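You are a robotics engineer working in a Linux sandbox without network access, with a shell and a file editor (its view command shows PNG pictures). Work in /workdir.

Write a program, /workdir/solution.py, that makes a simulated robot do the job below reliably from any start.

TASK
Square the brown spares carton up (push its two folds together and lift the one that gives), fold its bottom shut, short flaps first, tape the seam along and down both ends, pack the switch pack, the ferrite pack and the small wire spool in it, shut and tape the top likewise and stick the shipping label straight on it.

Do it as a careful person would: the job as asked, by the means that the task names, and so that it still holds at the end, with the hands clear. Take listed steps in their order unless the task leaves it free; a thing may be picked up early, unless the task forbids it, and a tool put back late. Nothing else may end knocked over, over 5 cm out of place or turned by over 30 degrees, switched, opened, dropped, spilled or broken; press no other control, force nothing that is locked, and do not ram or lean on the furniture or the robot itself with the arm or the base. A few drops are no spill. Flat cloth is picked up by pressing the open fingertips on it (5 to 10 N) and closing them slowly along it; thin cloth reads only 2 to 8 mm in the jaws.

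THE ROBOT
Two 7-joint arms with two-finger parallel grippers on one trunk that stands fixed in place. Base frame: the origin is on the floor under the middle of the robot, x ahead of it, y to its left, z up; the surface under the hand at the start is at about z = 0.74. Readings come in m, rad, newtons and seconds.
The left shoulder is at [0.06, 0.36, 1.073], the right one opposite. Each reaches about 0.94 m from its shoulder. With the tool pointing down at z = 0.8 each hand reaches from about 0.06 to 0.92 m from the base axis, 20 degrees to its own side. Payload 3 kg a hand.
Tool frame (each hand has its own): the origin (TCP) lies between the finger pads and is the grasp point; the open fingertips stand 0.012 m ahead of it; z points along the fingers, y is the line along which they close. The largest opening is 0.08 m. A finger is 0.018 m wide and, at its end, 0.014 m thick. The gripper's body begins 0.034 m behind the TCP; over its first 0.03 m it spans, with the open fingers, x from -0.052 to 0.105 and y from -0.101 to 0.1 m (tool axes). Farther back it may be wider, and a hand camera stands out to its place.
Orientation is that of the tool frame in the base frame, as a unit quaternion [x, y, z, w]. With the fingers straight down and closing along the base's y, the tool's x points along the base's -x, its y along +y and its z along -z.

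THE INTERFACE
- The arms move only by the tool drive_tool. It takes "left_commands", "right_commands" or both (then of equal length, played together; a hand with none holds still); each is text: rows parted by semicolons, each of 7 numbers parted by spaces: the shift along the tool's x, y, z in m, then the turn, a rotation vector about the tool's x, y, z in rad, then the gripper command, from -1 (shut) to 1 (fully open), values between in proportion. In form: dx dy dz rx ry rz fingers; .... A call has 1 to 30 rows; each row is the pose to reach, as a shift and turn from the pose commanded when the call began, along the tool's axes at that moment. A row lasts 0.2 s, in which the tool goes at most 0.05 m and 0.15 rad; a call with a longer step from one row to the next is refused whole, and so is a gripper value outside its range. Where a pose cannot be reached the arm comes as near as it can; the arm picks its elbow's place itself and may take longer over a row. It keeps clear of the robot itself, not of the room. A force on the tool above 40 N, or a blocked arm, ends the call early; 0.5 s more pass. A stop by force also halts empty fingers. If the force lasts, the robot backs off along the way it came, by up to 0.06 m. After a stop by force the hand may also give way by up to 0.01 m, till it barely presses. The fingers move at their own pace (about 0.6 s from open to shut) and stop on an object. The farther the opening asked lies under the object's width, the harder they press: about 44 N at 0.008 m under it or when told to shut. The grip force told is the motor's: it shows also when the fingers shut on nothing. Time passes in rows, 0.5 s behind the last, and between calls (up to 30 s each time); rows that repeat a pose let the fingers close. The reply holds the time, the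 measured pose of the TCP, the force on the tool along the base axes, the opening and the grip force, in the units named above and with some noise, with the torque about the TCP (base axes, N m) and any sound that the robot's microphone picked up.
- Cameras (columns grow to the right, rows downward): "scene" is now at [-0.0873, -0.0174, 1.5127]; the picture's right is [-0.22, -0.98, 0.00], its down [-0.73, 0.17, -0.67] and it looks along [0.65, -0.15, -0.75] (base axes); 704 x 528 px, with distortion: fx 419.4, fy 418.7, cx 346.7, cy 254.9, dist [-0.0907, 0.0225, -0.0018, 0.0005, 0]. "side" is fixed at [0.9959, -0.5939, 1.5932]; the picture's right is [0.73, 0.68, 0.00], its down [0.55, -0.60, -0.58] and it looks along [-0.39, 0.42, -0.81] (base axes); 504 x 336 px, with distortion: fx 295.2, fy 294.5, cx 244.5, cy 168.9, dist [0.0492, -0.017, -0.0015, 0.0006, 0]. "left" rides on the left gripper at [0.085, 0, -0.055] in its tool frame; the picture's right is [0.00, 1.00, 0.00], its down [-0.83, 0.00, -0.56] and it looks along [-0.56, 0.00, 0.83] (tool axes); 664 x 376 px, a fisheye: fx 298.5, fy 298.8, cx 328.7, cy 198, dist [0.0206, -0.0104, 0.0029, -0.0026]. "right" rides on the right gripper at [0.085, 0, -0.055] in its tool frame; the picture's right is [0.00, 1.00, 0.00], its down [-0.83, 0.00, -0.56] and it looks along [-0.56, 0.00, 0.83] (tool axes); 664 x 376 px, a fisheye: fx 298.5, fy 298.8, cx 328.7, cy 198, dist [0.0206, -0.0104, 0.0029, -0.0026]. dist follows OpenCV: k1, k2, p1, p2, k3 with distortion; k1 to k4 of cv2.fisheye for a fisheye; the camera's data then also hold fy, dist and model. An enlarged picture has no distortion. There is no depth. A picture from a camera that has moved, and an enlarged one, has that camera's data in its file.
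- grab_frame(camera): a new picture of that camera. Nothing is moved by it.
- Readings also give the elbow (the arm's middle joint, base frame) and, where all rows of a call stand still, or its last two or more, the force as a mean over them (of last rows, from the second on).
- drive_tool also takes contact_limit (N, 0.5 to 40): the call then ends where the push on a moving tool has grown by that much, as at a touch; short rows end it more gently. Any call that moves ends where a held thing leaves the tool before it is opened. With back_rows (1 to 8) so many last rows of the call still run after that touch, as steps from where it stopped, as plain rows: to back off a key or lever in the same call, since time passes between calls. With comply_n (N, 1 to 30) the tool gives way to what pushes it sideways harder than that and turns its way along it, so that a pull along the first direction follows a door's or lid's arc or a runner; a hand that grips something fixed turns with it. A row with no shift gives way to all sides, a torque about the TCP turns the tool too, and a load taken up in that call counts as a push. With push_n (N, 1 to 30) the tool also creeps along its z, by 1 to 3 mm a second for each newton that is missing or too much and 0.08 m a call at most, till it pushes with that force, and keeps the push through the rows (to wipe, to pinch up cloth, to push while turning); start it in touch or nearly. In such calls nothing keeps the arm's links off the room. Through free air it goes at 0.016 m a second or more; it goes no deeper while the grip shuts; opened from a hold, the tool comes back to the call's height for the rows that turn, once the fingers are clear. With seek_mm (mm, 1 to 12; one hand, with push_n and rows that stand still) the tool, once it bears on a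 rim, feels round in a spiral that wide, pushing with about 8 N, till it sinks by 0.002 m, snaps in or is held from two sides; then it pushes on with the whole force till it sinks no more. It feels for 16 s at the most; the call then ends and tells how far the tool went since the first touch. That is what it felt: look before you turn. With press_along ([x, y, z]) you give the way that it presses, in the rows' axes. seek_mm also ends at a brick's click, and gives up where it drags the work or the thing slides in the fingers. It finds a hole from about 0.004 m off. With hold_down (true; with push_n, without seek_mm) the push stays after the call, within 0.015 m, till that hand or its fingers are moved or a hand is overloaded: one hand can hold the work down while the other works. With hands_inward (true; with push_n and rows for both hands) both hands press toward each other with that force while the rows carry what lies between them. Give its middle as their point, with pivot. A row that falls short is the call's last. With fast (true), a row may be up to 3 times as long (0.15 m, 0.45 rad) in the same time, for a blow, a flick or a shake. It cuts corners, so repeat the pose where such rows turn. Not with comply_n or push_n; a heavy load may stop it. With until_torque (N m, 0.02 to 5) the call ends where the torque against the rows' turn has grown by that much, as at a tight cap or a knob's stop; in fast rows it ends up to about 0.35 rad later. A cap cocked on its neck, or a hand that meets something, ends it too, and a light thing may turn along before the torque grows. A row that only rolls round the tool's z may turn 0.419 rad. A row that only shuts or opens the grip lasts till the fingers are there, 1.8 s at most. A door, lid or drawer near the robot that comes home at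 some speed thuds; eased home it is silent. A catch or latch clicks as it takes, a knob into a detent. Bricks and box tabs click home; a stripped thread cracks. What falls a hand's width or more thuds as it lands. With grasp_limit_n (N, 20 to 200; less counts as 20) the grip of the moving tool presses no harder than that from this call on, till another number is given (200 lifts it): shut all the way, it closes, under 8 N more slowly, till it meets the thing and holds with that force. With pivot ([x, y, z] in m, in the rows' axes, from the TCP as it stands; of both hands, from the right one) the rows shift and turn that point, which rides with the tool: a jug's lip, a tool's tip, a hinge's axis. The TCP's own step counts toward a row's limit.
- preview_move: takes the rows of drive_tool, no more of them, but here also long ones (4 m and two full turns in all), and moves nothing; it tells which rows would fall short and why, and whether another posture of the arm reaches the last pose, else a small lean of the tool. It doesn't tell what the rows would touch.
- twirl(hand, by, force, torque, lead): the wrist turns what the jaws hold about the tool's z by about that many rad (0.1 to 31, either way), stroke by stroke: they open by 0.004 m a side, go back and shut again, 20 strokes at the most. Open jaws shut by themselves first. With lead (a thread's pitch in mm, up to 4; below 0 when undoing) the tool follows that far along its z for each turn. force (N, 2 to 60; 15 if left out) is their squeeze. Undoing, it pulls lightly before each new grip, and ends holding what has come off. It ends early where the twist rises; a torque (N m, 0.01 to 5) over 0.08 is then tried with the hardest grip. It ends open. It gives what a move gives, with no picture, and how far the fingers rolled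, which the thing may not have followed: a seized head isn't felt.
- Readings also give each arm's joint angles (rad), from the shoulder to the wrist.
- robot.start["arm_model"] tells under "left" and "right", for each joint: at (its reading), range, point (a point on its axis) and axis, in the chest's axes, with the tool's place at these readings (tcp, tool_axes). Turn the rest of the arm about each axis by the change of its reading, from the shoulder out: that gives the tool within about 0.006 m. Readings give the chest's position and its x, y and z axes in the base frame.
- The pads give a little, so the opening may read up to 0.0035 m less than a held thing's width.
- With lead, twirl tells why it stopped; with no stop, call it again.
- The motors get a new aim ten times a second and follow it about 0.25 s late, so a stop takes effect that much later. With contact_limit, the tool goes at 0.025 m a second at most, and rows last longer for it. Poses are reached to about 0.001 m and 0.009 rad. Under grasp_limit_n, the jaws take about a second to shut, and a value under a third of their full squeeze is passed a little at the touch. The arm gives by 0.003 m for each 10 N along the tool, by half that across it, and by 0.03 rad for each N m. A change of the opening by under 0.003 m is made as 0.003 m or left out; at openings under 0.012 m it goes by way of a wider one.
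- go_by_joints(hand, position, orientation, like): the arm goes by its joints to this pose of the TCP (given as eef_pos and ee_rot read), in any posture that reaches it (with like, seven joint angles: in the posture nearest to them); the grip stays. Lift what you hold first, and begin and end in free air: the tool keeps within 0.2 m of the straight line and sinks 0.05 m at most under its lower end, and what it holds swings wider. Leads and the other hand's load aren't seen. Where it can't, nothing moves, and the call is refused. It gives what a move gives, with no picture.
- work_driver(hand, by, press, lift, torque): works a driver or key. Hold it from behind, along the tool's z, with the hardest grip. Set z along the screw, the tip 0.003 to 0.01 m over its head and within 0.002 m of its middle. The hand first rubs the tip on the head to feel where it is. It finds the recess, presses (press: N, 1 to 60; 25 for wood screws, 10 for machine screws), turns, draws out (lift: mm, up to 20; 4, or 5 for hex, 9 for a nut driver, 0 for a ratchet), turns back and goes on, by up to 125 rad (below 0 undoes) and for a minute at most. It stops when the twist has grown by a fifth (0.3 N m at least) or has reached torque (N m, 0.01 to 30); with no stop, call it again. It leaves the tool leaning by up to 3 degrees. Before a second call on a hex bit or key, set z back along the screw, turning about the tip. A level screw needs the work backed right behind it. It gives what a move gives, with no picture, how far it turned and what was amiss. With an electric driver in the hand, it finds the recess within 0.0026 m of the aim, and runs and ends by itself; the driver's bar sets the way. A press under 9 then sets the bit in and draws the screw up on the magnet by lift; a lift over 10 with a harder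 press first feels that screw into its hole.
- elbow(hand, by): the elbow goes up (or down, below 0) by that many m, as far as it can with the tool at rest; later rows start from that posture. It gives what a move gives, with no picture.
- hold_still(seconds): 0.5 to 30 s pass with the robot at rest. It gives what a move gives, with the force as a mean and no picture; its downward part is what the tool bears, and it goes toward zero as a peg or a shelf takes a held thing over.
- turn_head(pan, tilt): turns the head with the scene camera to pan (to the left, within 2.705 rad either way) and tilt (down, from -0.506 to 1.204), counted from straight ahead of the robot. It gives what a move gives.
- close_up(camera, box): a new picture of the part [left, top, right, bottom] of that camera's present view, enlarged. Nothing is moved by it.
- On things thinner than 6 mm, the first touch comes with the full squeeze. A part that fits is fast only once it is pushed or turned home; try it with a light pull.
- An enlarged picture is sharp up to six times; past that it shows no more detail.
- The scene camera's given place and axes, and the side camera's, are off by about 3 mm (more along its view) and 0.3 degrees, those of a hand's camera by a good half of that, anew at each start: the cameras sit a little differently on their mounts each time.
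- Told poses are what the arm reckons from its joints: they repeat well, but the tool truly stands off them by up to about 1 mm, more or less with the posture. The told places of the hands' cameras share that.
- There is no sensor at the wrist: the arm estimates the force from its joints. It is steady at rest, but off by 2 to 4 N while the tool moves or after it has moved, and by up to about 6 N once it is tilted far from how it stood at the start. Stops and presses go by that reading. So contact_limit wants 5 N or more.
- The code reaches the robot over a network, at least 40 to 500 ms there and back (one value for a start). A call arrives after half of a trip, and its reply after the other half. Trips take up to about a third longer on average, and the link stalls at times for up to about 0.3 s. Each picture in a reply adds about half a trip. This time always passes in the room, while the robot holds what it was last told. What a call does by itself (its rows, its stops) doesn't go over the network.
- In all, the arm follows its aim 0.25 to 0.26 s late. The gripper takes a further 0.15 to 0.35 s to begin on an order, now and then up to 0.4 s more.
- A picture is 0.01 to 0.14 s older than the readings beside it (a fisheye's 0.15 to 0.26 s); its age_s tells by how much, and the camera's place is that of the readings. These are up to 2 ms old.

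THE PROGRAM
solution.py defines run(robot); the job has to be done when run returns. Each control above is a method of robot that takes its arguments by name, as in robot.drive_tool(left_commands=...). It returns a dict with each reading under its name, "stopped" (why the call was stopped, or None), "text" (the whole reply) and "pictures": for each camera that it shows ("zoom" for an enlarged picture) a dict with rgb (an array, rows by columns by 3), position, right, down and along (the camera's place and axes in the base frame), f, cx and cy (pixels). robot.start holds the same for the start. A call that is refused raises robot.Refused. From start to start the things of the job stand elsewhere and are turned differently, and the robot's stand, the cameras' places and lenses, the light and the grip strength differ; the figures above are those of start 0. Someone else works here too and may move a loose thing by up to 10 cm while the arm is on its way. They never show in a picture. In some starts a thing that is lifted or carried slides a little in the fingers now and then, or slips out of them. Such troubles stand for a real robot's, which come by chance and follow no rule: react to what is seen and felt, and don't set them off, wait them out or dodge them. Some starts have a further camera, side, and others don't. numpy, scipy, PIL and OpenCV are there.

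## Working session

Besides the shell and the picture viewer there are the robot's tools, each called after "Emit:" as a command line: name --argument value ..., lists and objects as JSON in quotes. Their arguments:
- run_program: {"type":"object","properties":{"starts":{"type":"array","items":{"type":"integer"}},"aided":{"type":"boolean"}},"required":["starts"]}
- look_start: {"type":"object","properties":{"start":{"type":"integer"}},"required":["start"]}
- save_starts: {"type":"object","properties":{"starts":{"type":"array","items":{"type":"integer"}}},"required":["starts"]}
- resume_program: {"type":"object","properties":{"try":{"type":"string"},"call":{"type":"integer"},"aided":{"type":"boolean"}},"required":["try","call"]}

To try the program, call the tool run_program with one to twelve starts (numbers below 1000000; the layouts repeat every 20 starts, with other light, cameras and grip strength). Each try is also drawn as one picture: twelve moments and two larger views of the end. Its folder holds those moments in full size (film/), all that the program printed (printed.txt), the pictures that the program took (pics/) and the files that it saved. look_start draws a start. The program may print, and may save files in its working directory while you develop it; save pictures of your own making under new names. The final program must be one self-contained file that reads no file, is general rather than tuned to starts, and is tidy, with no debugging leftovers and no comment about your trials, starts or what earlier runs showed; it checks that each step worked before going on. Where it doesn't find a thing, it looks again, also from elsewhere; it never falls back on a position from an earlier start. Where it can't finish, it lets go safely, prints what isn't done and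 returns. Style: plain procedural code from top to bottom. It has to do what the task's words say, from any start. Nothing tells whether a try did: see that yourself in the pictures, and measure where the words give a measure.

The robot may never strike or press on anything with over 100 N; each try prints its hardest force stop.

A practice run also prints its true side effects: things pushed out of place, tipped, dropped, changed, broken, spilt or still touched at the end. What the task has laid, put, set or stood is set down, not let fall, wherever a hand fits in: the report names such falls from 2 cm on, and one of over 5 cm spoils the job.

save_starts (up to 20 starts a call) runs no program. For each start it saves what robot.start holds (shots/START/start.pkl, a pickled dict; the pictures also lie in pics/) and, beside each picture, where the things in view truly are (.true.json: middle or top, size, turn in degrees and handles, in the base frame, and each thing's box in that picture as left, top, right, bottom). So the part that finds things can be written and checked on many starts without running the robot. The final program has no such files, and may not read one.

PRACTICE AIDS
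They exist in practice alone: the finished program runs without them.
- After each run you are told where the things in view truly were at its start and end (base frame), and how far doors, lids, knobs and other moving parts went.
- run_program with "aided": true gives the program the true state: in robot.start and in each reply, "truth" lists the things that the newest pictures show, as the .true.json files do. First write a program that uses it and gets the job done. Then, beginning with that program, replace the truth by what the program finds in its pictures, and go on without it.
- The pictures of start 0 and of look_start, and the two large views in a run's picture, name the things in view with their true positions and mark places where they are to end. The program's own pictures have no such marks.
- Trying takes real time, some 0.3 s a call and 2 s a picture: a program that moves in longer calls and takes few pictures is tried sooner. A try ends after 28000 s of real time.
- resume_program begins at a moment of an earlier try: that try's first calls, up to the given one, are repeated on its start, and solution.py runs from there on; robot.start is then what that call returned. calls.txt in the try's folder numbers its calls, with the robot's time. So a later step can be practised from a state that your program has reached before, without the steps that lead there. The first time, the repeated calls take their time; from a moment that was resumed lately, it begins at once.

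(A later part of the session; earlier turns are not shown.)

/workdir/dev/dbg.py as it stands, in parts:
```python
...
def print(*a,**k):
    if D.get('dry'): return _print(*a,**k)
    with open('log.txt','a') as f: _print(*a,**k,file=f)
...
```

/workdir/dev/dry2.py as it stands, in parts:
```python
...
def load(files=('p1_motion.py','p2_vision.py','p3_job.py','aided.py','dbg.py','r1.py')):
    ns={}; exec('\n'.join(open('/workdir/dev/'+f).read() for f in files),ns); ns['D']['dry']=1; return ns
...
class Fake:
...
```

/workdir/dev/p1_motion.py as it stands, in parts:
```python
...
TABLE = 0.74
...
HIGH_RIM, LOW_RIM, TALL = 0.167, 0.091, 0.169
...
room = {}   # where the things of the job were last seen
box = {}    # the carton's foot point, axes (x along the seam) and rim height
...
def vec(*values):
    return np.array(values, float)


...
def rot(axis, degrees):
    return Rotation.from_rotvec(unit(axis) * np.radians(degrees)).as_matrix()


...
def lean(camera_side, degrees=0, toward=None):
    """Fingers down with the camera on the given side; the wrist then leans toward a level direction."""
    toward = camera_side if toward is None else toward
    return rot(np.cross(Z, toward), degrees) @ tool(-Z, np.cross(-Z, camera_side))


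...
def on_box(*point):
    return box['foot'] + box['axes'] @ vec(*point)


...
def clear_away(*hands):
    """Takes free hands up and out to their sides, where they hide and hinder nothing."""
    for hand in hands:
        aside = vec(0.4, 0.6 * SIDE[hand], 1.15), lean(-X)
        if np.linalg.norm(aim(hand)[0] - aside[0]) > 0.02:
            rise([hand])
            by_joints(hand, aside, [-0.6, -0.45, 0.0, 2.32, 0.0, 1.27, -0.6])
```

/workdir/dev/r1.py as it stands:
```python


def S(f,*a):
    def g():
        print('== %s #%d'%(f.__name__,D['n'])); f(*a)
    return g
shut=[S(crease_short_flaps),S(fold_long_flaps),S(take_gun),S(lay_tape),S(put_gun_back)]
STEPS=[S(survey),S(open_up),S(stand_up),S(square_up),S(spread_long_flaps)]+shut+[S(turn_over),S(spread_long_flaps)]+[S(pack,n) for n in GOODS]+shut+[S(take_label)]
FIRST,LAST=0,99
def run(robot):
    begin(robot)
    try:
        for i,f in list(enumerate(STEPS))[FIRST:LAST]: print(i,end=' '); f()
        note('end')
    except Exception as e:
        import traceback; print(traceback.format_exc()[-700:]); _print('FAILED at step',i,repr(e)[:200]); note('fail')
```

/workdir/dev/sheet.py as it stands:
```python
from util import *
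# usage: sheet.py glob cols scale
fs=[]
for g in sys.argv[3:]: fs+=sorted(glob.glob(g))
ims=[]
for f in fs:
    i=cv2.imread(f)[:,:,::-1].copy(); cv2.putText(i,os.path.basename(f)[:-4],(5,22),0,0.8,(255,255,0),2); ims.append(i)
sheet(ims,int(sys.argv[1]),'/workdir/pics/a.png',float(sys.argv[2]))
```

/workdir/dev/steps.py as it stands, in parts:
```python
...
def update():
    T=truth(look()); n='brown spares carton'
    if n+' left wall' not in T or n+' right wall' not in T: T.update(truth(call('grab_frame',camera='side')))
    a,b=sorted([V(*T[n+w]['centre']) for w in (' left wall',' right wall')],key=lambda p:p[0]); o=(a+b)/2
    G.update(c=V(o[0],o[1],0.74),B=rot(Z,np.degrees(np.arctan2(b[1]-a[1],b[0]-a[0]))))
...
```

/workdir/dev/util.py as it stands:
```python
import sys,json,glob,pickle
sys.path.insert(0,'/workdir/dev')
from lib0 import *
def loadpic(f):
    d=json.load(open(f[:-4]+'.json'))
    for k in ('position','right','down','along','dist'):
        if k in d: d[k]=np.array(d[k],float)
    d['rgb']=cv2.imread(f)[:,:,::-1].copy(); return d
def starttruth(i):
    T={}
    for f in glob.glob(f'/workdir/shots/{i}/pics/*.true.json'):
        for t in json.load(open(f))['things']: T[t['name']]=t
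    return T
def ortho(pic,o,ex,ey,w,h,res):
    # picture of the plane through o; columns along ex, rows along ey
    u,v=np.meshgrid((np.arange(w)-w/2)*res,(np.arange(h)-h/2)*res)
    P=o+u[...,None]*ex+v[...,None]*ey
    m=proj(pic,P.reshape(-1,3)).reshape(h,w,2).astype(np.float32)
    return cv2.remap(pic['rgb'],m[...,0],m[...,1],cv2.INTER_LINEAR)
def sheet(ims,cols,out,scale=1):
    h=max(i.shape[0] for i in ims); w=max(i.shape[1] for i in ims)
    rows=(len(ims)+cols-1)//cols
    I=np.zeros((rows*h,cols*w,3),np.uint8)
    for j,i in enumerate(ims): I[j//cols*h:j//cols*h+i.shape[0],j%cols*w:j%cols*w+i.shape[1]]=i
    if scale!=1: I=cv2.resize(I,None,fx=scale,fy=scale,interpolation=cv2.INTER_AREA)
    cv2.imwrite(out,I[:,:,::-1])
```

Emit:
run_program --starts '[21,32,36]' --aided true

```text
start 21: the program ran to its end; ended at 566 s after 268 calls; force stops 1, the hardest at 43 N; side effects: none; picture: runs/063_start21/film.png
truly, at the start (base frame, m): brown spares carton middle [0.511, -0.291, 0.742], turned -93.0 degrees; switch pack middle [0.402, -0.052, 0.757], turned 120.0 degrees; brown spares carton inside top [0.472, -0.289, 0.818], turned -93.0 degrees; ferrite pack middle [0.552, -0.056, 0.756], turned 134.0 degrees; small wire spool middle [0.427, 0.105, 0.756], turned 120.0 degrees; shipping label middle [0.596, 0.088, 0.815], turned -87.0 degrees; brown spares carton front bottom flap middle [0.427, -0.286, 0.742], turned to 0.0 degrees (shut 90.0, open 0.0); brown spares carton back bottom flap middle [0.419, -0.436, 0.751], turned to 0.0 degrees (shut 90.0, open 0.0); brown spares carton back wall middle [0.503, -0.441, 0.751], turned to 178.0 degrees (shut 90.0, open 0.0); brown spares carton left bottom flap middle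 [0.433, -0.252, 0.748], turned to 0.0 degrees (shut 90.0, open 0.0); brown spares carton left wall middle [0.513, -0.256, 0.748], turned to 2.0 degrees (shut 90.0, open 0.0); brown spares carton right bottom flap middle [0.421, -0.471, 0.744], turned to -0.0 degrees (shut 90.0, open 0.0); brown spares carton front top flap middle [0.595, -0.296, 0.742], turned to 0.0 degrees (shut 90.0, open 0.0); brown spares carton back top flap middle [0.586, -0.445, 0.751], turned to 0.0 degrees (shut 90.0, open 0.0); brown spares carton left top flap middle [0.593, -0.26, 0.748], turned to 0.0 degrees (shut 90.0, open 0.0); label feeder middle [0.628, 0.09, 0.777], turned -87.0 degrees
truly, at the end (base frame, m): brown spares carton middle [0.57, -0.349, 0.787], turned -159.0 degrees; switch pack middle [0.583, -0.264, 0.764], turned 21.0 degrees; brown spares carton inside top [0.543, -0.277, 0.748], turned -159.0 degrees; ferrite pack middle [0.495, -0.299, 0.763], turned 21.0 degrees; small wire spool middle [0.425, 0.102, 0.756], turned 119.0 degrees; shipping label middle [0.596, 0.088, 0.815], turned -87.0 degrees; label feeder middle [0.628, 0.09, 0.777], turned -87.0 degrees; brown spares carton back top flap middle [0.499, -0.179, 0.856], turned to -53.3 degrees (shut 90.0, open 0.0); brown spares carton back wall middle [0.51, -0.208, 0.787], turned to 92.5 degrees (shut 90.0, open 0.0); brown spares carton back bottom flap middle [0.523, -0.244, 0.742], turned to 90.0 degrees (shut 90.0, open 0.0); brown spares carton left top flap middle [0.645, -0.238, 0.867], turned to -1.2 degrees (shut 90.0, open 0.0); brown spares carton left wall middle [0.644, -0.239, 0.787], turned to 87.5 degrees (shut 90.0, open 0.0); brown spares carton right top flap middle [0.436, -0.318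, 0.867], turned to 1.0 degrees (shut 90.0, open 0.0); brown spares carton left bottom flap middle [0.609, -0.254, 0.745], turned to 89.7 degrees (shut 90.0, open 0.0); brown spares carton right wall middle [0.435, -0.318, 0.787], turned to 87.5 degrees (shut 90.0, open 0.0); brown spares carton right bottom flap middle [0.471, -0.303, 0.745], turned to 89.7 degrees (shut 90.0, open 0.0)
truly, parts that move: brown spares carton front bottom flap turns from 90 (shut) to 0 (open) degrees: 0 at the start, -103.2 to 90.3 on the way, 90 at the end; brown spares carton back bottom flap turns from 90 (shut) to 0 (open) degrees: 0 at the start, -102.6 to 90.3 on the way, 90 at the end; brown spares carton back wall turns from 90 (shut) to 0 (open) degrees: 178 at the start, 45 to 178 on the way, 92.5 at the end; brown spares carton left bottom flap turns from 90 (shut) to 0 (open) degrees: 0 at the start, 0 to 90 on the way, 89.7 at the end; brown spares carton left wall turns from 90 (shut) to 0 (open) degrees: 2 at the start, 2 to 135 on the way, 87.5 at the end; brown spares carton right bottom flap turns from 90 (shut) to 0 (open) degrees: -0 at the start, -0 to 90 on the way, 89.7 at the end; brown spares carton front top flap turns from 90 (shut) to 0 (open) degrees: 0 at the start, -106.7 to 2.7 on the way, -54.9 at the end; brown spares carton back top flap turns from 90 (shut) to 0 (open) degrees: 0 at the start, -104 to 4.1 on the way, -53.3 at the end
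FAILED at step 14 RuntimeError('a move ended early (stopped in row 4 (right hand): the held thing left the tool; the commanded pose is now the measured one)')

start 32: the program ran to its end; ended at 405 s after 206 calls; force stops 0; side effects: none; picture: runs/063_start32/film.png
truly, at the start (base frame, m): brown spares carton middle [0.669, -0.155, 0.742], turned -84.0 degrees; switch pack middle [0.562, 0.087, 0.757], turned 10.0 degrees; brown spares carton inside top [0.629, -0.159, 0.818], turned -84.0 degrees; ferrite pack middle [0.691, 0.113, 0.756], turned 161.0 degrees; small wire spool middle [0.618, 0.224, 0.756], turned 91.0 degrees; shipping label middle [0.771, 0.24, 0.815], turned -97.0 degrees; brown spares carton front bottom flap middle [0.585, -0.163, 0.742], turned to 0.0 degrees (shut 90.0, open 0.0); brown spares carton back bottom flap middle [0.6, -0.312, 0.751], turned to 0.0 degrees (shut 90.0, open 0.0); brown spares carton left bottom flap middle [0.586, -0.128, 0.748], turned to 0.0 degrees (shut 90.0, open 0.0); brown spares carton back wall middle [0.684, -0.304, 0.751], turned to 178.0 degrees (shut 90.0, open 0.0); brown spares carton left wall middle [0.665, -0.12, 0.748], turned to 2.0 degrees (shut 90.0, open 0.0); brown spares carton left top flap middle [0.745, -0.112, 0.748], turned to 0.0 degrees (shut 90.0, open 0.0); brown spares carton front top flap middle [0.752, -0.147, 0.742], turned to 0.0 degrees (shut 90.0, open 0.0); brown spares carton back top flap middle [0.767, -0.296, 0.751], turned to 0.0 degrees (shut 90.0, open 0.0); label feeder middle [0.804, 0.236, 0.777], turned -97.0 degrees; red tape gun middle [0.693, -0.533, 0.769], turned 16.0 degrees
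truly, at the end (base frame, m): 
truly, parts that move: brown spares carton front bottom flap turns from 90 (shut) to 0 (open) degrees: 0 at the start, -103.3 to 90.3 on the way, 90.1 at the end; brown spares carton back bottom flap turns from 90 (shut) to 0 (open) degrees: 0 at the start, -102.7 to 90.3 on the way, 90.1 at the end; brown spares carton left bottom flap turns from 90 (shut) to 0 (open) degrees: 0 at the start, 0 to 90 on the way, 89.8 at the end; brown spares carton back wall turns from 90 (shut) to 0 (open) degrees: 178 at the start, 45 to 178 on the way, 91.7 at the end; brown spares carton left wall turns from 90 (shut) to 0 (open) degrees: 2 at the start, 2 to 135 on the way, 88.3 at the end; brown spares carton left top flap turns from 90 (shut) to 0 (open) degrees: 0 at the start, -1.4 to 0 on the way, -1.3 at the end; brown spares carton front top flap turns from 90 (shut) to 0 (open) degrees: 0 at the start, -106.2 to 2.6 on the way, -54.3 at the end; brown spares carton back top flap turns from 90 (shut) to 0 (open) degrees: 0 at the start, -104.3 to 4.5 on the way, -53.2 at the end
FAILED at step 12 RuntimeError('a move ended early (stopped in row 10 (right hand): the held thing left the tool; the commanded pose is now the measured one)')

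start 36: the program ran to its end; ended at 661 s after 379 calls; force stops 0; side effects: none; picture: runs/063_start36/film.png
truly, at the start (base frame, m): brown spares carton middle [0.479, -0.062, 0.742], turned -93.0 degrees; switch pack middle [0.417, 0.214, 0.757], turned -89.0 degrees; brown spares carton inside top [0.44, -0.059, 0.818], turned -93.0 degrees; ferrite pack middle [0.513, 0.177, 0.756], turned -108.0 degrees; small wire spool middle [0.454, 0.323, 0.756], turned 88.0 degrees; shipping label middle [0.605, 0.289, 0.815], turned -95.0 degrees; brown spares carton back wall middle [0.472, -0.211, 0.751], turned to 178.0 degrees (shut 90.0, open 0.0); brown spares carton back top flap middle [0.555, -0.216, 0.751], turned to 0.0 degrees (shut 90.0, open 0.0); brown spares carton front top flap middle [0.563, -0.066, 0.742], turned to 0.0 degrees (shut 90.0, open 0.0); brown spares carton left wall middle [0.481, -0.026, 0.748], turned to 2.0 degrees (shut 90.0, open 0.0); brown spares carton left top flap middle [0.561, -0.031, 0.748], turned to 0.0 degrees (shut 90.0, open 0.0); brown spares carton back bottom flap middle [0.388, -0.207, 0.751], turned to 0.0 degrees (shut 90.0, open 0.0); brown spares carton front bottom flap middle [0.396, -0.057, 0.742], turned to 0.0 degrees (shut 90.0, open 0.0); brown spares carton left bottom flap middle [0.401, -0.022, 0.748], turned to 0.0 degrees (shut 90.0, open 0.0); label feeder middle [0.638, 0.286, 0.777], turned -95.0 degrees; red tape gun middle [0.55, -0.449, 0.769], turned 13.0 degrees
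truly, at the end (base frame, m): brown spares carton middle [0.557, -0.186, 0.787], turned -155.0 degrees; shipping label middle [0.605, 0.289, 0.815], turned -95.0 degrees; label feeder middle [0.638, 0.286, 0.777], turned -95.0 degrees; brown spares carton back wall middle [0.486, -0.05, 0.787], turned to 92.5 degrees (shut 90.0, open 0.0); brown spares carton left wall middle [0.623, -0.07, 0.787], turned to 87.5 degrees (shut 90.0, open 0.0); brown spares carton back top flap middle [0.502, -0.084, 0.833], turned to 90.2 degrees (shut 90.0, open 0.0); brown spares carton left top flap middle [0.589, -0.088, 0.829], turned to 89.9 degrees (shut 90.0, open 0.0); red tape gun middle [0.549, -0.45, 0.769], turned 14.0 degrees; brown spares carton front top flap middle [0.541, -0.152, 0.833], turned to 90.2 degrees (shut 90.0, open 0.0)
truly, parts that move: brown spares carton back wall turns from 90 (shut) to 0 (open) degrees: 178 at the start, 45 to 178 on the way, 92.5 at the end; brown spares carton back top flap turns from 90 (shut) to 0 (open) degrees: 0 at the start, -104.4 to 90.3 on the way, 90.2 at the end; brown spares carton front top flap turns from 90 (shut) to 0 (open) degrees: 0 at the start, -107.7 to 90.3 on the way, 90.2 at the end; brown spares carton left wall turns from 90 (shut) to 0 (open) degrees: 2 at the start, 2 to 135 on the way, 87.5 at the end; brown spares carton left top flap turns from 90 (shut) to 0 (open) degrees: 0 at the start, -1.4 to 94.1 on the way, 89.9 at the end; brown spares carton back bottom flap turns from 90 (shut) to 0 (open) degrees: 0 at the start, -103.2 to 90.3 on the way, 90 at the end; brown spares carton front bottom flap turns from 90 (shut) to 0 (open) degrees: 0 at the start, -103.6 to 90.3 on the way, 90 at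 the end; brown spares carton left bottom flap turns from 90 (shut) to 0 (open) degrees: 0 at the start, 0 to 90.4 on the way, 89.7 at the end
FAILED at step 20 RuntimeError('a move ended early (out of reach)')
```

```bash
cd /workdir; sed -n '/== take_gun/,$p' runs/063_start36/log.txt | grep -v "^  File\|^    [a-z~ ]\|^  ~\|^Trace" | sed -E 's/ t=[0-9]+ L.* R \[/ R [/' | cut -c1-190
```

```text
7 == take_gun #106
  plan take_gun 0.39 {'r': array([-0.48, -0.61,  0.5 ,  2.32,  0.29,  1.38, -0.35])}
  see#110 tape gun r q0.98 (0.550 -0.449) 14 ERR 0.4 0.1 1.0
  see#112 tape gun r q0.96 (0.553 -0.449) 14 ERR 2.6 -0.1 0.6
#118 gun upright R [ 0.7199 -0.0286  1.1222] [-3.4  0.8 -5.4] w0.0218 ([0.543, -0.198, 0.861], 22.0, 90) bb=90 bw=92 fb=90 ft=2 lb=90 lt=-1 lw=88 rb=90 rw=88
  tilt [-0.3481 -0.0233  0.0003 -0.0012]
8 == lay_tape #119
#122 feel 0.002 0.4 R [ 0.7083 -0.0343  1.0323] [-2.6  0.4 -5. ] w0.0218 
#123 feel 0.000 0.5 R [ 0.7067 -0.0344  1.0326] [-2.5  0.5 -4.1] w0.0218 
#124 feel -0.002 0.9 R [ 0.7049 -0.0355  1.0326] [-2.1  0.6 -4.6] w0.0218 
#125 feel -0.004 2.7 R [ 0.7032 -0.0356  1.0322] [-0.6  1.7 -4.9] w0.0218 
#126 feel -0.006 3.3 R [ 0.7018 -0.0368  1.033 ] [ 0.1  1.4 -3.8] w0.0218 
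#127 feel -0.008 4.5 R [ 0.7002 -0.0369  1.0329] [ 1.4  1.3 -2.7] w0.0218 
#128 feel -0.010 4.5 R [ 0.6987 -0.038   1.0328] [ 1.4  1.3 -4.6] w0.0222 
   >>#129 ['heard: rip, rip']
#132 far wall R [ 0.6686 -0.0495  1.1164] [-3.5 -0.1 -5.1] w0.0218 ([0.542, -0.198, 0.861], 22.0, 90) bb=90 bw=92 fb=90 ft=2 lb=90 lt=-1 lw=88 rb=90 rw=88
#134 feel 0.002 0.9 R [ 0.6682 -0.0494  1.1043] [-2.9 -0.1 -4.4] w0.0218 
#135 feel 0.000 0.4 R [ 0.668  -0.0495  1.1028] [-2.4  1.1 -4.9] w0.0218 
#136 feel -0.002 3.0 R [ 0.6678 -0.049   1.101 ] [-2.9  1.5 -2.3] w0.0218 
#137 feel -0.004 7.3 R [ 0.6685 -0.0492  1.1007] [-2.3  0.8  2. ] w0.0218 
#138 feel -0.006 10.4 R [ 0.6686 -0.0492  1.1004] [-1.4  0.3  5.1] w0.0218 
   >>#142 ['heard: rip, rip, rip']
   >>#143 ['heard: rip, rip']
#146 along R [ 0.364  -0.1726  1.0938] [-3.   0.   2.7] w0.0226 ([0.542, -0.199, 0.861], 22.0, 90) bb=90 bt=3 bw=92 fb=90 lb=90 lt=-1 lw=88 rb=90 rw=88
   >>#147 ['heard: rip']
#149 feel 0.002 -0.3 R [ 0.2684 -0.2105  0.9932] [-4.  -0.2 -5.6] w0.0218 
#150 feel 0.000 2.0 R [ 0.2694 -0.2092  0.9931] [-6.4 -0.4 -5.2] w0.0218 
#151 feel -0.002 3.5 R [ 0.271  -0.2088  0.9931] [-7.8 -0.9 -4.9] w0.0218 
#152 feel -0.004 3.7 R [ 0.2726 -0.2084  0.9932] [-7.9 -1.2 -4.4] w0.0218 
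#153 feel -0.006 5.2 R [ 0.2742 -0.2072  0.9929] [-9.4 -1.5 -3.7] w0.0218 
#154 cut 46 R [ 0.2951 -0.1992  1.0131] [-5.9  0.  -4.5] w0.0222 
#155 cut 42 R [ 0.3056 -0.1954  1.0201] [-4.7 -0.9 -6. ] w0.0222 
   >>#156 ['heard: snap']
#156 cut 38 R [ 0.3152 -0.1905  1.027 ] [-9.3 -2.1 -2.6] w0.0222 
#161 taped R [ 0.3079 -0.1937  1.128 ] [-3.4  0.  -4.3] w0.0222 ([0.545, -0.197, 0.861], 23.0, 90) bb=90 bt=2 bw=92 fb=90 lb=90 lt=-1 lw=88 rb=90 rw=88
9 == put_gun_back #161
  see#170 standing_carton lrs q0.89 (0.519 -0.123) 22 88 90 90 89 89 ERR 0.8 2.2 -0.5 0.4 0.1 0.1 -1.4 -1.3
10 == turn_over #170
#174 squeezed R [ 0.5172 -0.2236  0.8917] [ 1.6 -6.7 -1. ] w0.0799 ([0.544, -0.196, 0.861], 22.0, 90) bb=90 bt=1 bw=92 fb=90 ft=1 lb=90 lt=-1 lw=88 rb=90 rw=88
  see#187 standing_carton lrs q0.87 (0.520 -0.120) 22 93 1 -0 -0 2 ERR 1.1 2.6 -0.2 1.0 0.5 1.2 -1.1 0.4
11 == spread_long_flaps #187
  see#197 standing_carton lrs q0.72 (0.521 -0.122) 22 93 0 -1 -55 -51 ERR 2.4 -1.2 -0.3 1.0 -0.6 0.2 -2.0 3.5
12 == pack #197
  see#198 shipping label s q0.80 (0.596 0.286) -3 ERR -9.4 -3.3 1.7
  see#199 switch pack s q0.57 (0.663 0.315) 161 ERR 245.7 100.5 70.1
  see#205 switch pack s q0.89 (0.424 0.217) 91 ERR 6.8 2.8 0.4
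  see#207 switch pack l q0.76 (0.417 0.213) 91 ERR 0.1 -1.5 -0.1
  see#214 switch pack l q0.70 (0.400 0.208) 91 ERR 0.1 -5.9 -0.3
  see#216 switch pack l q0.73 (0.401 0.205) 91 ERR 0.6 -8.7 -0.3
#219 gripped R [ 0.4002 -0.6003  1.1503] [ 0.  -0.1 -0.2] w0.0795 ([0.55, -0.191, 0.787], -158.0, 90) bb=90 bt=-53 bw=92 lb=90 lt=-1 lw=88 rb=90 rt=1 rw=88
#224 inside R [ 0.4    -0.6003  1.1504] [-0.3  0.2  0.1] w0.0795 ([0.55, -0.191, 0.787], -158.0, 90) bb=90 bt=-53 bw=92 fb=90 ft=-58 lb=90 lt=-1 lw=88 rb=90 rw=88
  see#230 standing_carton lrs q0.73 (0.522 -0.122) 22 93 0 -1 -55 -51 ERR 3.3 -1.3 -0.4 1.0 -0.5 -0.2 -2.1 3.8
13 == pack #230
  see#231 shipping label s q0.79 (0.596 0.286) -4 ERR -9.0 -2.6 1.1
  see#232 ferrite pack s q1.00 (0.519 0.180) 73 ERR 6.4 3.3 1.4
  see#236 ferrite pack l q1.00 (0.513 0.177) 72 ERR 0.3 0.4 0.3
  see#238 ferrite pack l q1.00 (0.513 0.177) 72 ERR -0.1 0.2 0.2
#241 gripped R [ 0.4001 -0.5999  1.1499] [-0.2  0.  -0.7] w0.0795 ([0.55, -0.191, 0.787], -158.0, 90) bb=90 bt=-53 bw=92 fb=90 lb=90 lt=-1 lw=88 rb=90 rw=88
#246 inside R [ 0.4001 -0.5999  1.1499] [-1.   1.7 -1.1] w0.0795 ([0.55, -0.191, 0.787], -158.0, 90) bb=90 bt=-53 bw=92 fb=90 ft=-60 lb=90 lw=88 rb=90 rt=1 rw=88
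  see#252 standing_carton lrs q0.72 (0.521 -0.123) 22 93 0 -1 -55 -51 ERR 2.6 -0.7 -0.4 0.9 -0.8 -0.1 -2.1 3.5
14 == pack #252
  see#253 shipping label s q0.78 (0.596 0.286) -4 ERR -8.8 -2.5 1.2
  see#254 small wire spool s q1.00 (0.456 0.323) -0 ERR 2.5 0.5 0.0
  see#258 small wire spool l q1.00 (0.453 0.324) -4 ERR -0.8 0.6 0.0
  see#260 small wire spool l q1.00 (0.454 0.323) -4 ERR -0.1 0.3 0.0
#263 gripped R [ 0.3998 -0.5999  1.1502] [-1.4  1.7 -0.6] w0.0795 ([0.55, -0.192, 0.787], -158.0, 90) bb=90 bt=-53 bw=92 lb=90 lt=-1 lw=88
#268 inside R [ 0.3998 -0.5999  1.1502] [-1.4  1.2  0. ] w0.0795 ([0.55, -0.192, 0.787], -158.0, 90) bb=90 bt=-53 bw=92 fb=90 ft=-55 lb=90 lt=-1 lw=88 rb=90 rw=88
  see#274 standing_carton lrs q0.72 (0.521 -0.123) 22 93 0 -1 -55 -51 ERR 2.9 -0.8 -0.5 1.0 -0.5 -0.0 -2.2 3.6
15 == crease_short_flaps #274
  see#285 standing_carton lrs q0.86 (0.525 -0.122) 24 93 47 47 -53 -53 ERR 1.9 1.5 -0.5 0.3 1.4 1.6 -0.4 1.9
16 == fold_long_flaps #285
  plan fold_long_flaps 0.33 {'l': None, 'r': array([-1.91,  1.16,  2.35,  2.52, -0.85,  1.28, -1.17])}
#291 short flaps held R [ 0.5746 -0.1455  0.8299] [0.6 0.7 7.2] w0.0603 ([0.558, -0.192, 0.787], -155.0, 90) bb=90 bt=-53 bw=92 fb=90 ft=-59 lb=90 lt=93 lw=88 rb=90 rt=92
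#295 left flap R [ 0.5742 -0.1449  0.8288] [-0.4  1.6  4.5] w0.0603 ([0.557, -0.188, 0.787], -155.0, 90) bb=90 bt=85 bw=92 fb=90 ft=-61 lb=90 lt=94 lw=88 rt=94 rw=88
#300 right flap R [ 0.5751 -0.1364  0.8499] [-5.   1.1 11. ] w0.0644 ([0.557, -0.186, 0.787], -155.0, 90) bb=90 bt=87 bw=92 fb=90 ft=90 lb=90 lt=90 lw=88 rt=90 rw=88
#305 taken over R [ 0.5967 -0.1838  0.9456] [-2.6 -0.5 -2.2] w0.0644 ([0.557, -0.186, 0.787], -155.0, 90) bb=90 bt=90 bw=92 fb=90 ft=90 lb=90 lt=90 rb=90 rt=90 rw=88
  see#308 standing_carton rs q0.66 (0.523 -0.114) 25 92 88 88 88 89 ERR 1.2 3.4 0.5 -0.5 -1.7 -1.7 -1.8 -0.9
17 == take_gun #308
  see#312 tape gun r q0.96 (0.549 -0.451) 14 ERR -0.4 -1.3 0.0
  see#314 tape gun r q0.89 (0.550 -0.450) 14 ERR 0.6 0.2 0.1
#320 gun upright R [ 0.7186 -0.0081  1.0461] [-4.7  0.4 -4.7] w0.0218 ([0.557, -0.186, 0.787], -155.0, 90) bb=90 bt=90 bw=92 fb=90 ft=90 lt=90 rb=90 rt=90 rw=88
  tilt [-0.1614 -0.0239  0.0002 -0.0012]
18 == lay_tape #321
#324 feel 0.002 -0.9 R [ 0.7073 -0.014   0.9559] [-4.6 -0.5 -4.4] w0.0218 
#325 feel 0.000 0.2 R [ 0.7054 -0.0145  0.9558] [-3.3 -0.7 -5.2] w0.0218 
#326 feel -0.002 0.9 R [ 0.7036 -0.0154  0.9566] [-2.6 -0.5 -4.7] w0.0218 
#327 feel -0.004 2.7 R [ 0.7019 -0.0167  0.9569] [-1.4  1.3 -5.2] w0.0218 
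#328 feel -0.006 4.6 R [ 0.7002 -0.0171  0.9568] [ 0.1  2.5 -4.8] w0.0218 
   >>#329 ['heard: rip']
#329 feel -0.008 6.2 R [ 0.6993 -0.0179  0.9564] [ 1.4  3.6 -4.4] w0.0218 
   >>#330 ['heard: rip, snap, rip, rip']
#333 far wall R [ 0.6691 -0.0326  1.0406] [-3.7 -0.2 -4.9] w0.0218 ([0.557, -0.186, 0.787], -155.0, 90) bb=90 bt=90 bw=92 fb=90 ft=90 lt=90 rb=90 rt=90 rw=88
#335 feel 0.002 1.1 R [ 0.6683 -0.0324  1.0289] [-2.8  0.  -3.7] w0.0218 
#336 feel 0.000 6.4 R [ 0.6685 -0.0323  1.0281] [-2.4  0.4  1.6] w0.0218 
#337 feel -0.002 11.4 R [ 0.6686 -0.0322  1.0273] [-2.2  1.1  6.6] w0.0218 
   >>#341 ['heard: rip, rip, rip, rip']
   >>#342 ['heard: rip, rip']
#345 along R [ 0.3726 -0.1732  1.0258] [-2.1  0.4 -0.1] w0.0222 ([0.557, -0.186, 0.787], -155.0, 90) bb=90 bt=90 bw=92 fb=90 ft=90 lt=90 rb=90 rt=90 rw=88
   >>#346 ['heard: rip']
#348 feel 0.002 2.4 R [ 0.2791 -0.2179  0.9183] [-5.7 -1.2 -3.5] w0.0218 
   >>#349 ['heard: snap, rip']
#349 feel 0.000 4.8 R [ 0.2801 -0.2174  0.9181] [-8.3 -1.4 -2.5] w0.0218 
#350 cut 46 R [ 0.2998 -0.2079  0.9378] [-7.1 -1.6 -4.2] w0.0222 
#351 cut 42 R [ 0.3097 -0.2033  0.9453] [-5.1  0.  -5.5] w0.0222 
   >>#352 ['heard: snap']
#352 cut 38 R [ 0.3203 -0.1984  0.9521] [-6.9 -3.2 -5.6] w0.0222 
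#357 taped R [ 0.3178 -0.1992  1.053 ] [-4.2 -0.1 -5.4] w0.0222 ([0.557, -0.186, 0.787], -155.0, 90) bb=90 bt=90 bw=92 fb=90 ft=90 lt=90 rb=90 rt=90 rw=88
19 == put_gun_back #357
  see#366 standing_carton lrs q0.95 (0.522 -0.116) 25 93 90 90 90 90 ERR 0.1 1.4 0.3 0.2 0.1 0.1 -0.5 -0.5
20 == take_label #366
  see#369 shipping label s q0.49 (0.655 0.425) -46 ERR 49.7 135.9 -41.3
  see#373 shipping label s q0.79 (0.597 0.286) -4 ERR -8.2 -3.1 1.4
  plan? take_label 4.53 
  plan? take_label 47.60 
  plan take_label 4.53 {'l': array([ 1.93,  1.24, -2.3 ,  2.37,  0.92,  1.64, -2.27])}
  see#377 shipping label l q0.95 (0.606 0.290) -6 ERR 1.0 1.0 -0.8
   >>#378 ['left hand out of reach, approached as far as the arm can: row 8 (row 8: joint 5 at its end (1 is at the shoulder); short by 0.004 m and 0.0 rad)']
lution.py", line 1063, in take_label
RuntimeError: a move ended early (out of reach)

#379 fail R [ 0.4002 -0.6001  1.1504] [-0.5  0.4 -0.1] w0.0799 ([0.557, -0.186, 0.787], -155.0, 90) bt=90 bw=92 ft=90 lt=90 lw=88
```

View /workdir/runs/063_start36/film.png

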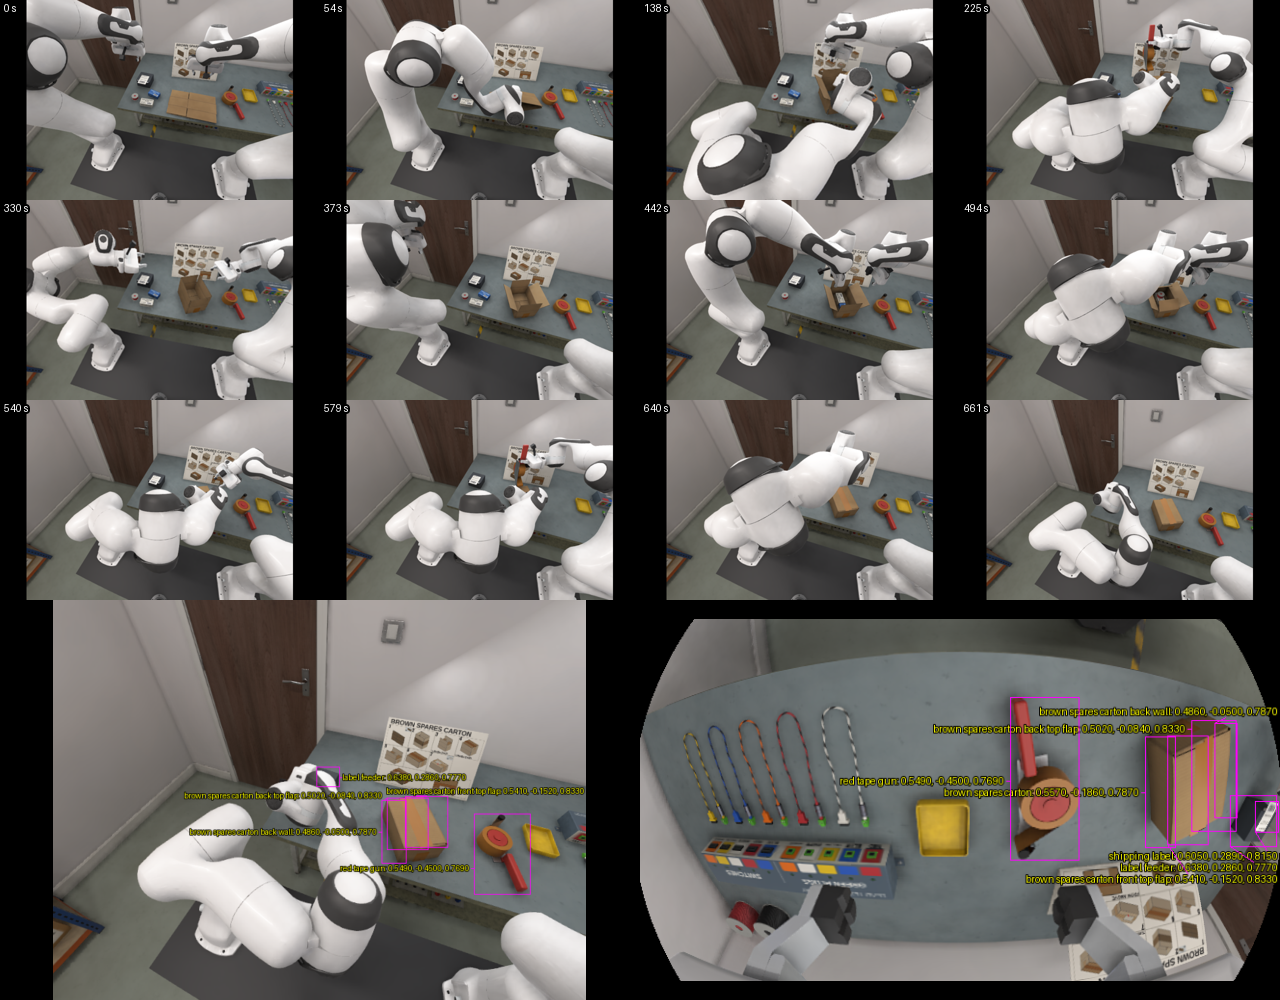

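```bash
cd /workdir/dev && ls ../runs/063_start36/pics | grep zoom.png | tr '\n' ' '; ls ../runs/063_start36/pics | grep png | tail -12 | tr '\n' ' '; python3 sheet.py 3 0.55 '../runs/063_start36/pics/*zoom.png'
```

```text
152_zoom.png 167_zoom.png 183_zoom.png 358_zoom.png 370_zoom.png 382_zoom.png 369_side.png 370_zoom.png 380_scene.png 381_side.png 382_zoom.png 389_left.png 390_right.png 391_scene.png 394_scene.png 398_scene.png 402_left.png 404_scene.png 
```

View /workdir/pics/a.png

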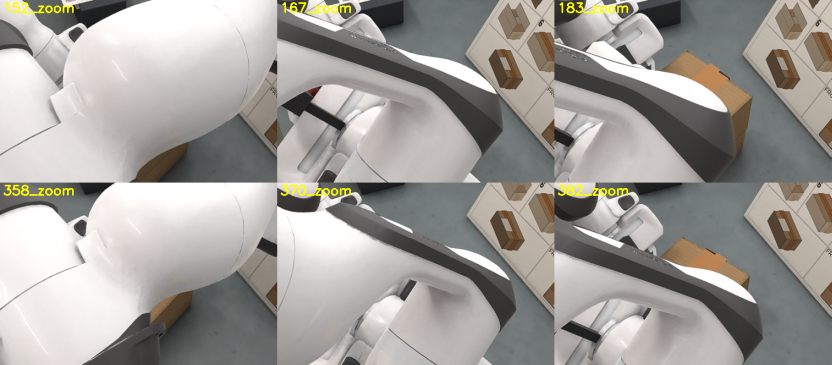

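```bash
cd /workdir/dev && cat > t16.py <<'E'
from dry2 import *
import itertools
def go1(i):
    ns=load(); f=Fake(ns,i); T=starttruth(i); ns['print']=lambda *a:0; ns['begin'](f); globals().update({k:v for k,v in ns.items() if k not in('print','__name__','S')})
    x,y=T['brown spares carton']['centre'][:2]; near=np.clip(0.54,x-0.07,x+0.035); turn=np.interp(near,[0.485,0.53,0.57,0.6],[24,21,12,3])
    box.update(foot=vec(near,max(y-0.07,-0.27),TABLE),axes=rot(Z,turn),top=0.1,rim=LOW_RIM); room['back']=x+0.275; clear_away('left','right')
    L=T['shipping label']; c=vec(*L['centre']); F=rot(Z,L['yaw']+90)
    def at(o,A,u,h,p,side,ln):
        ax=A@rot(Y,p-90)@lean(side*Y,ln); return o+A@vec(u,0,h)-0.012*ax[:,2],ax
    out=[]
    for hand,side,ln,P in itertools.product(('left','right'),(1,-1),(0,25,-25),(38,)):
        a=lambda *v:at(c,F,*v,side,ln); b=lambda *v:at(on_box(0,0.037,0.093),box['axes'],*v,side,ln)
        way=[a(-0.06,0.12,P+10),a(-0.06,0.009,P),a(-0.033,0.009,P),a(-0.024,0.04,45),a(-0.024,0.14,55),b(-0.01,0.12,60),b(-0.02,0.02,60),b(-0.07,0.07,60)]
        out.append(min(99,ns['_plan']({hand:way})[0]))
    print('%2d'%i,'%.2f %.2f'%tuple(c[:2]),' '.join('%4.1f'%v+(' |' if k%3==2 else '') for k,v in enumerate(out)),flush=True)
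for i in sys.argv[1:]: go1(int(i))
E
export OMP_NUM_THREADS=1; (python3 t16.py 0 1 2 3 4 5 6 7 8 9 > /tmp/a.txt 2>&1 & python3 t16.py 10 11 12 13 14 15 16 17 18 19 > /tmp/b.txt 2>&1; wait); cat /tmp/a.txt /tmp/b.txt; cd ..; for s in 21 32; do echo "-- $s"; sed -n '/== pack/,$p' runs/063_start$s/log.txt | grep -v "^  File\|^    [a-z~ ]\|^  ~\|^Trace" | cut -c1-200 | tail -14;  grep heard runs/063_start$s/log.txt | tr -d '\n '; echo; done
```

```text
 0 0.72 0.10  0.2  0.3 99.0 | 54.0 99.0  3.7 |  0.5  1.0  0.2 |  0.4  0.5  0.1 |
 1 0.59 0.09  0.2  4.2 99.0 | 69.7 99.0 13.0 |  0.2  0.5  0.3 |  0.2  0.4  0.1 |
 2 0.79 0.18  0.1  0.1  0.0 |  2.5  4.0  0.1 | 25.1 99.0  0.4 |  0.9  0.4 99.0 |
 3 0.59 0.16  0.2  7.3 99.0 | 94.7 99.0 32.6 |  0.3 38.6  0.4 |  0.4  0.4  0.3 |
 4 0.73 0.26  0.1  0.1  0.0 | 33.6  0.7  0.2 | 99.0 99.0  0.5 | 29.4  0.5 99.0 |
 5 0.74 0.19  0.1  0.2 99.0 | 13.5 99.0  0.1 | 21.1 99.0  1.0 |  0.2  0.3 99.0 |
 6 0.74 0.15  0.1  0.2 99.0 | 66.9 99.0  9.3 |  7.4 99.0  0.4 |  2.5  1.3 99.0 |
 7 0.68 0.27  0.1  2.7  0.0 |  0.4  0.1  2.7 |  0.5 46.1  0.2 |  0.2  0.2  6.7 |
 8 0.59 0.26  2.4  0.2  0.1 | 55.7 88.8  4.7 | 13.1 99.0 12.7 |  1.9  1.0 99.0 |
 9 0.66 0.18  0.1  1.7  7.8 | 63.3  7.7  8.7 |  0.5 51.8  0.3 |  0.8  0.3  0.2 |
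10 0.78 0.14  0.1  0.1  0.0 |  5.7 48.7  0.1 | 99.0 99.0 22.9 | 99.0  0.6 99.0 |
11 0.64 0.17  0.2  3.9  0.6 |  1.2  0.6  5.5 |  0.3 38.1  0.3 |  0.4  0.3  0.1 |
12 0.77 0.24  0.1  0.1  0.0 |  3.9 45.3  0.1 | 99.0 99.0  7.8 | 99.0  0.6 99.0 |
13 0.74 0.25  0.1  0.2  0.0 |  7.1  0.4  0.2 | 40.1 99.0  0.4 | 13.3  0.4 99.0 |
14 0.73 0.26  0.1  0.1  0.0 | 38.6  0.8  0.3 | 89.2 99.0  0.5 | 41.3  0.5 99.0 |
15 0.70 0.28  0.2  0.1  0.0 | 23.0  0.6  0.1 | 80.7 99.0  0.6 | 16.3  0.6 99.0 |
16 0.60 0.29  1.8  3.0  0.1 | 41.7  6.2  0.5 | 82.0 99.0  2.3 |  1.0  0.6 99.0 |
17 0.72 0.24  0.2  0.2  0.7 | 48.8 99.0  1.6 | 99.0 99.0  8.7 | 33.1  0.4 99.0 |
18 0.74 0.10  0.1  0.2 99.0 | 73.2 99.0 13.8 |  3.0  1.7  0.2 |  0.8  1.5  0.1 |
19 0.57 0.18  0.2  9.2 99.0 | 93.7 99.0 31.7 |  1.1 48.7  1.1 |  1.0  0.3  0.3 |
-- 21
#243 gripped t=520 L [ 0.437  -0.0556  0.7736] [ 0.7 -0.1  1.9] w0.0492 R [ 0.4004 -0.6     1.15  ] [ 0.3 -0.4  0.3] w0.0796 ([0.57, -0.349, 0.787], -159.0, 90) bb=90 bt=-53 bw=92 fb=90 lb=90 lw=88 rb
#248 inside t=531 L [ 0.4912 -0.2996  0.8105] [2.  0.2 4.6] w0.0492 R [ 0.4004 -0.5999  1.1501] [-1.2  0.7  0.1] w0.0796 ([0.57, -0.349, 0.787], -159.0, 90) bb=90 bt=-53 bw=92 fb=90 ft=-60 lb=90 lw=88
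  see#254 standing_carton lrs q0.75 (0.542 -0.280) 21 93 1 1 -54 -55 ERR 3.0 -1.3 -0.2 0.3 0.4 1.9 -0.4 -0.6
14 == pack #254
  see#255 shipping label s q0.95 (0.583 0.089) 3 ERR -13.1 1.2 0.3
  see#256 small wire spool s q1.00 (0.420 0.107) -0 ERR -7.1 1.5 0.0
  see#260 small wire spool r q1.00 (0.429 0.104) 3 ERR 2.1 -0.6 0.0
  see#262 small wire spool r q1.00 (0.429 0.104) 3 ERR 2.2 -0.6 0.0
#265 gripped t=562 L [0.4014 0.5993 1.1498] [0.5 0.6 1.2] w0.0800 R [0.4299 0.1041 0.7701] [0.2 0.8 0.6] w0.0532 ([0.57, -0.349, 0.787], -159.0, 90) bb=90 bt=-53 bw=92 lb=90 lt=-1 lw=88 rb=90 rt=1 rw=
   >>#267 ['stopped in row 4 (right hand): the held thing left the tool; the commanded pose is now the measured one']
e "solution.py", line 1023, in pack
RuntimeError: a move ended early (stopped in row 4 (right hand): the held thing left the tool; the commanded pose is now the measured one)

#268 fail t=565 L [0.4013 0.5991 1.1498] [0.6 0.3 1.3] w0.0800 R [0.4298 0.1044 0.9168] [-0.6  1.4  1.1] w0.0274 ([0.57, -0.349, 0.787], -159.0, 90) bb=90 bt=-53 bw=92 lb=90 lt=-1 lw=88 rb=90 rt=1 rw=
>>#142['heard:rip']>>#147['heard:rip,rip,rip']>>#148['heard:rip,rip']>>#152['heard:rip']>>#162['heard:snap']
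-- 32
12 == pack #192
  see#193 shipping label s q0.95 (0.764 0.241) -6 ERR -6.9 1.5 1.4
  see#194 switch pack s q1.00 (0.561 0.091) 10 ERR -1.0 3.5 0.0
  see#198 switch pack r q1.00 (0.562 0.085) 10 ERR -0.2 -1.5 -0.5
  see#200 switch pack r q1.00 (0.562 0.086) 10 ERR -0.1 -1.4 -0.5
#203 gripped t=399 L [0.3999 0.6    1.1502] [-1.1  0.3 -0.6] w0.0801 R [0.5626 0.0858 0.7763] [ 0.7 -1.6  1.2] w0.0508 ([0.605, -0.305, 0.787], -178.0, 90) bb=90 bt=-53 bw=92 lb=90 lt=-1 lw=88 rb=90 r
   >>#205 ['heard: thud', 'stopped in row 10 (right hand): the held thing left the tool; the commanded pose is now the measured one']
 "solution.py", line 1023, in pack
RuntimeError: a move ended early (stopped in row 10 (right hand): the held thing left the tool; the commanded pose is now the measured one)

#206 fail t=404 L [0.4002 0.5998 1.1503] [-0.3  0.7  0.1] w0.0801 R [ 0.6264 -0.1376  0.9616] [ 0.7 -1.8 -1.2] w0.0301 None 
>>#131['heard:rip']>>#136['heard:rip,rip,rip']>>#137['heard:rip,rip']>>#141['heard:rip']>>#151['heard:snap']>>#205['heard:thud','stoppedinrow10(righthand):theheldthingleftthetool;thecommandedposeisnowthemeasuredone']
```

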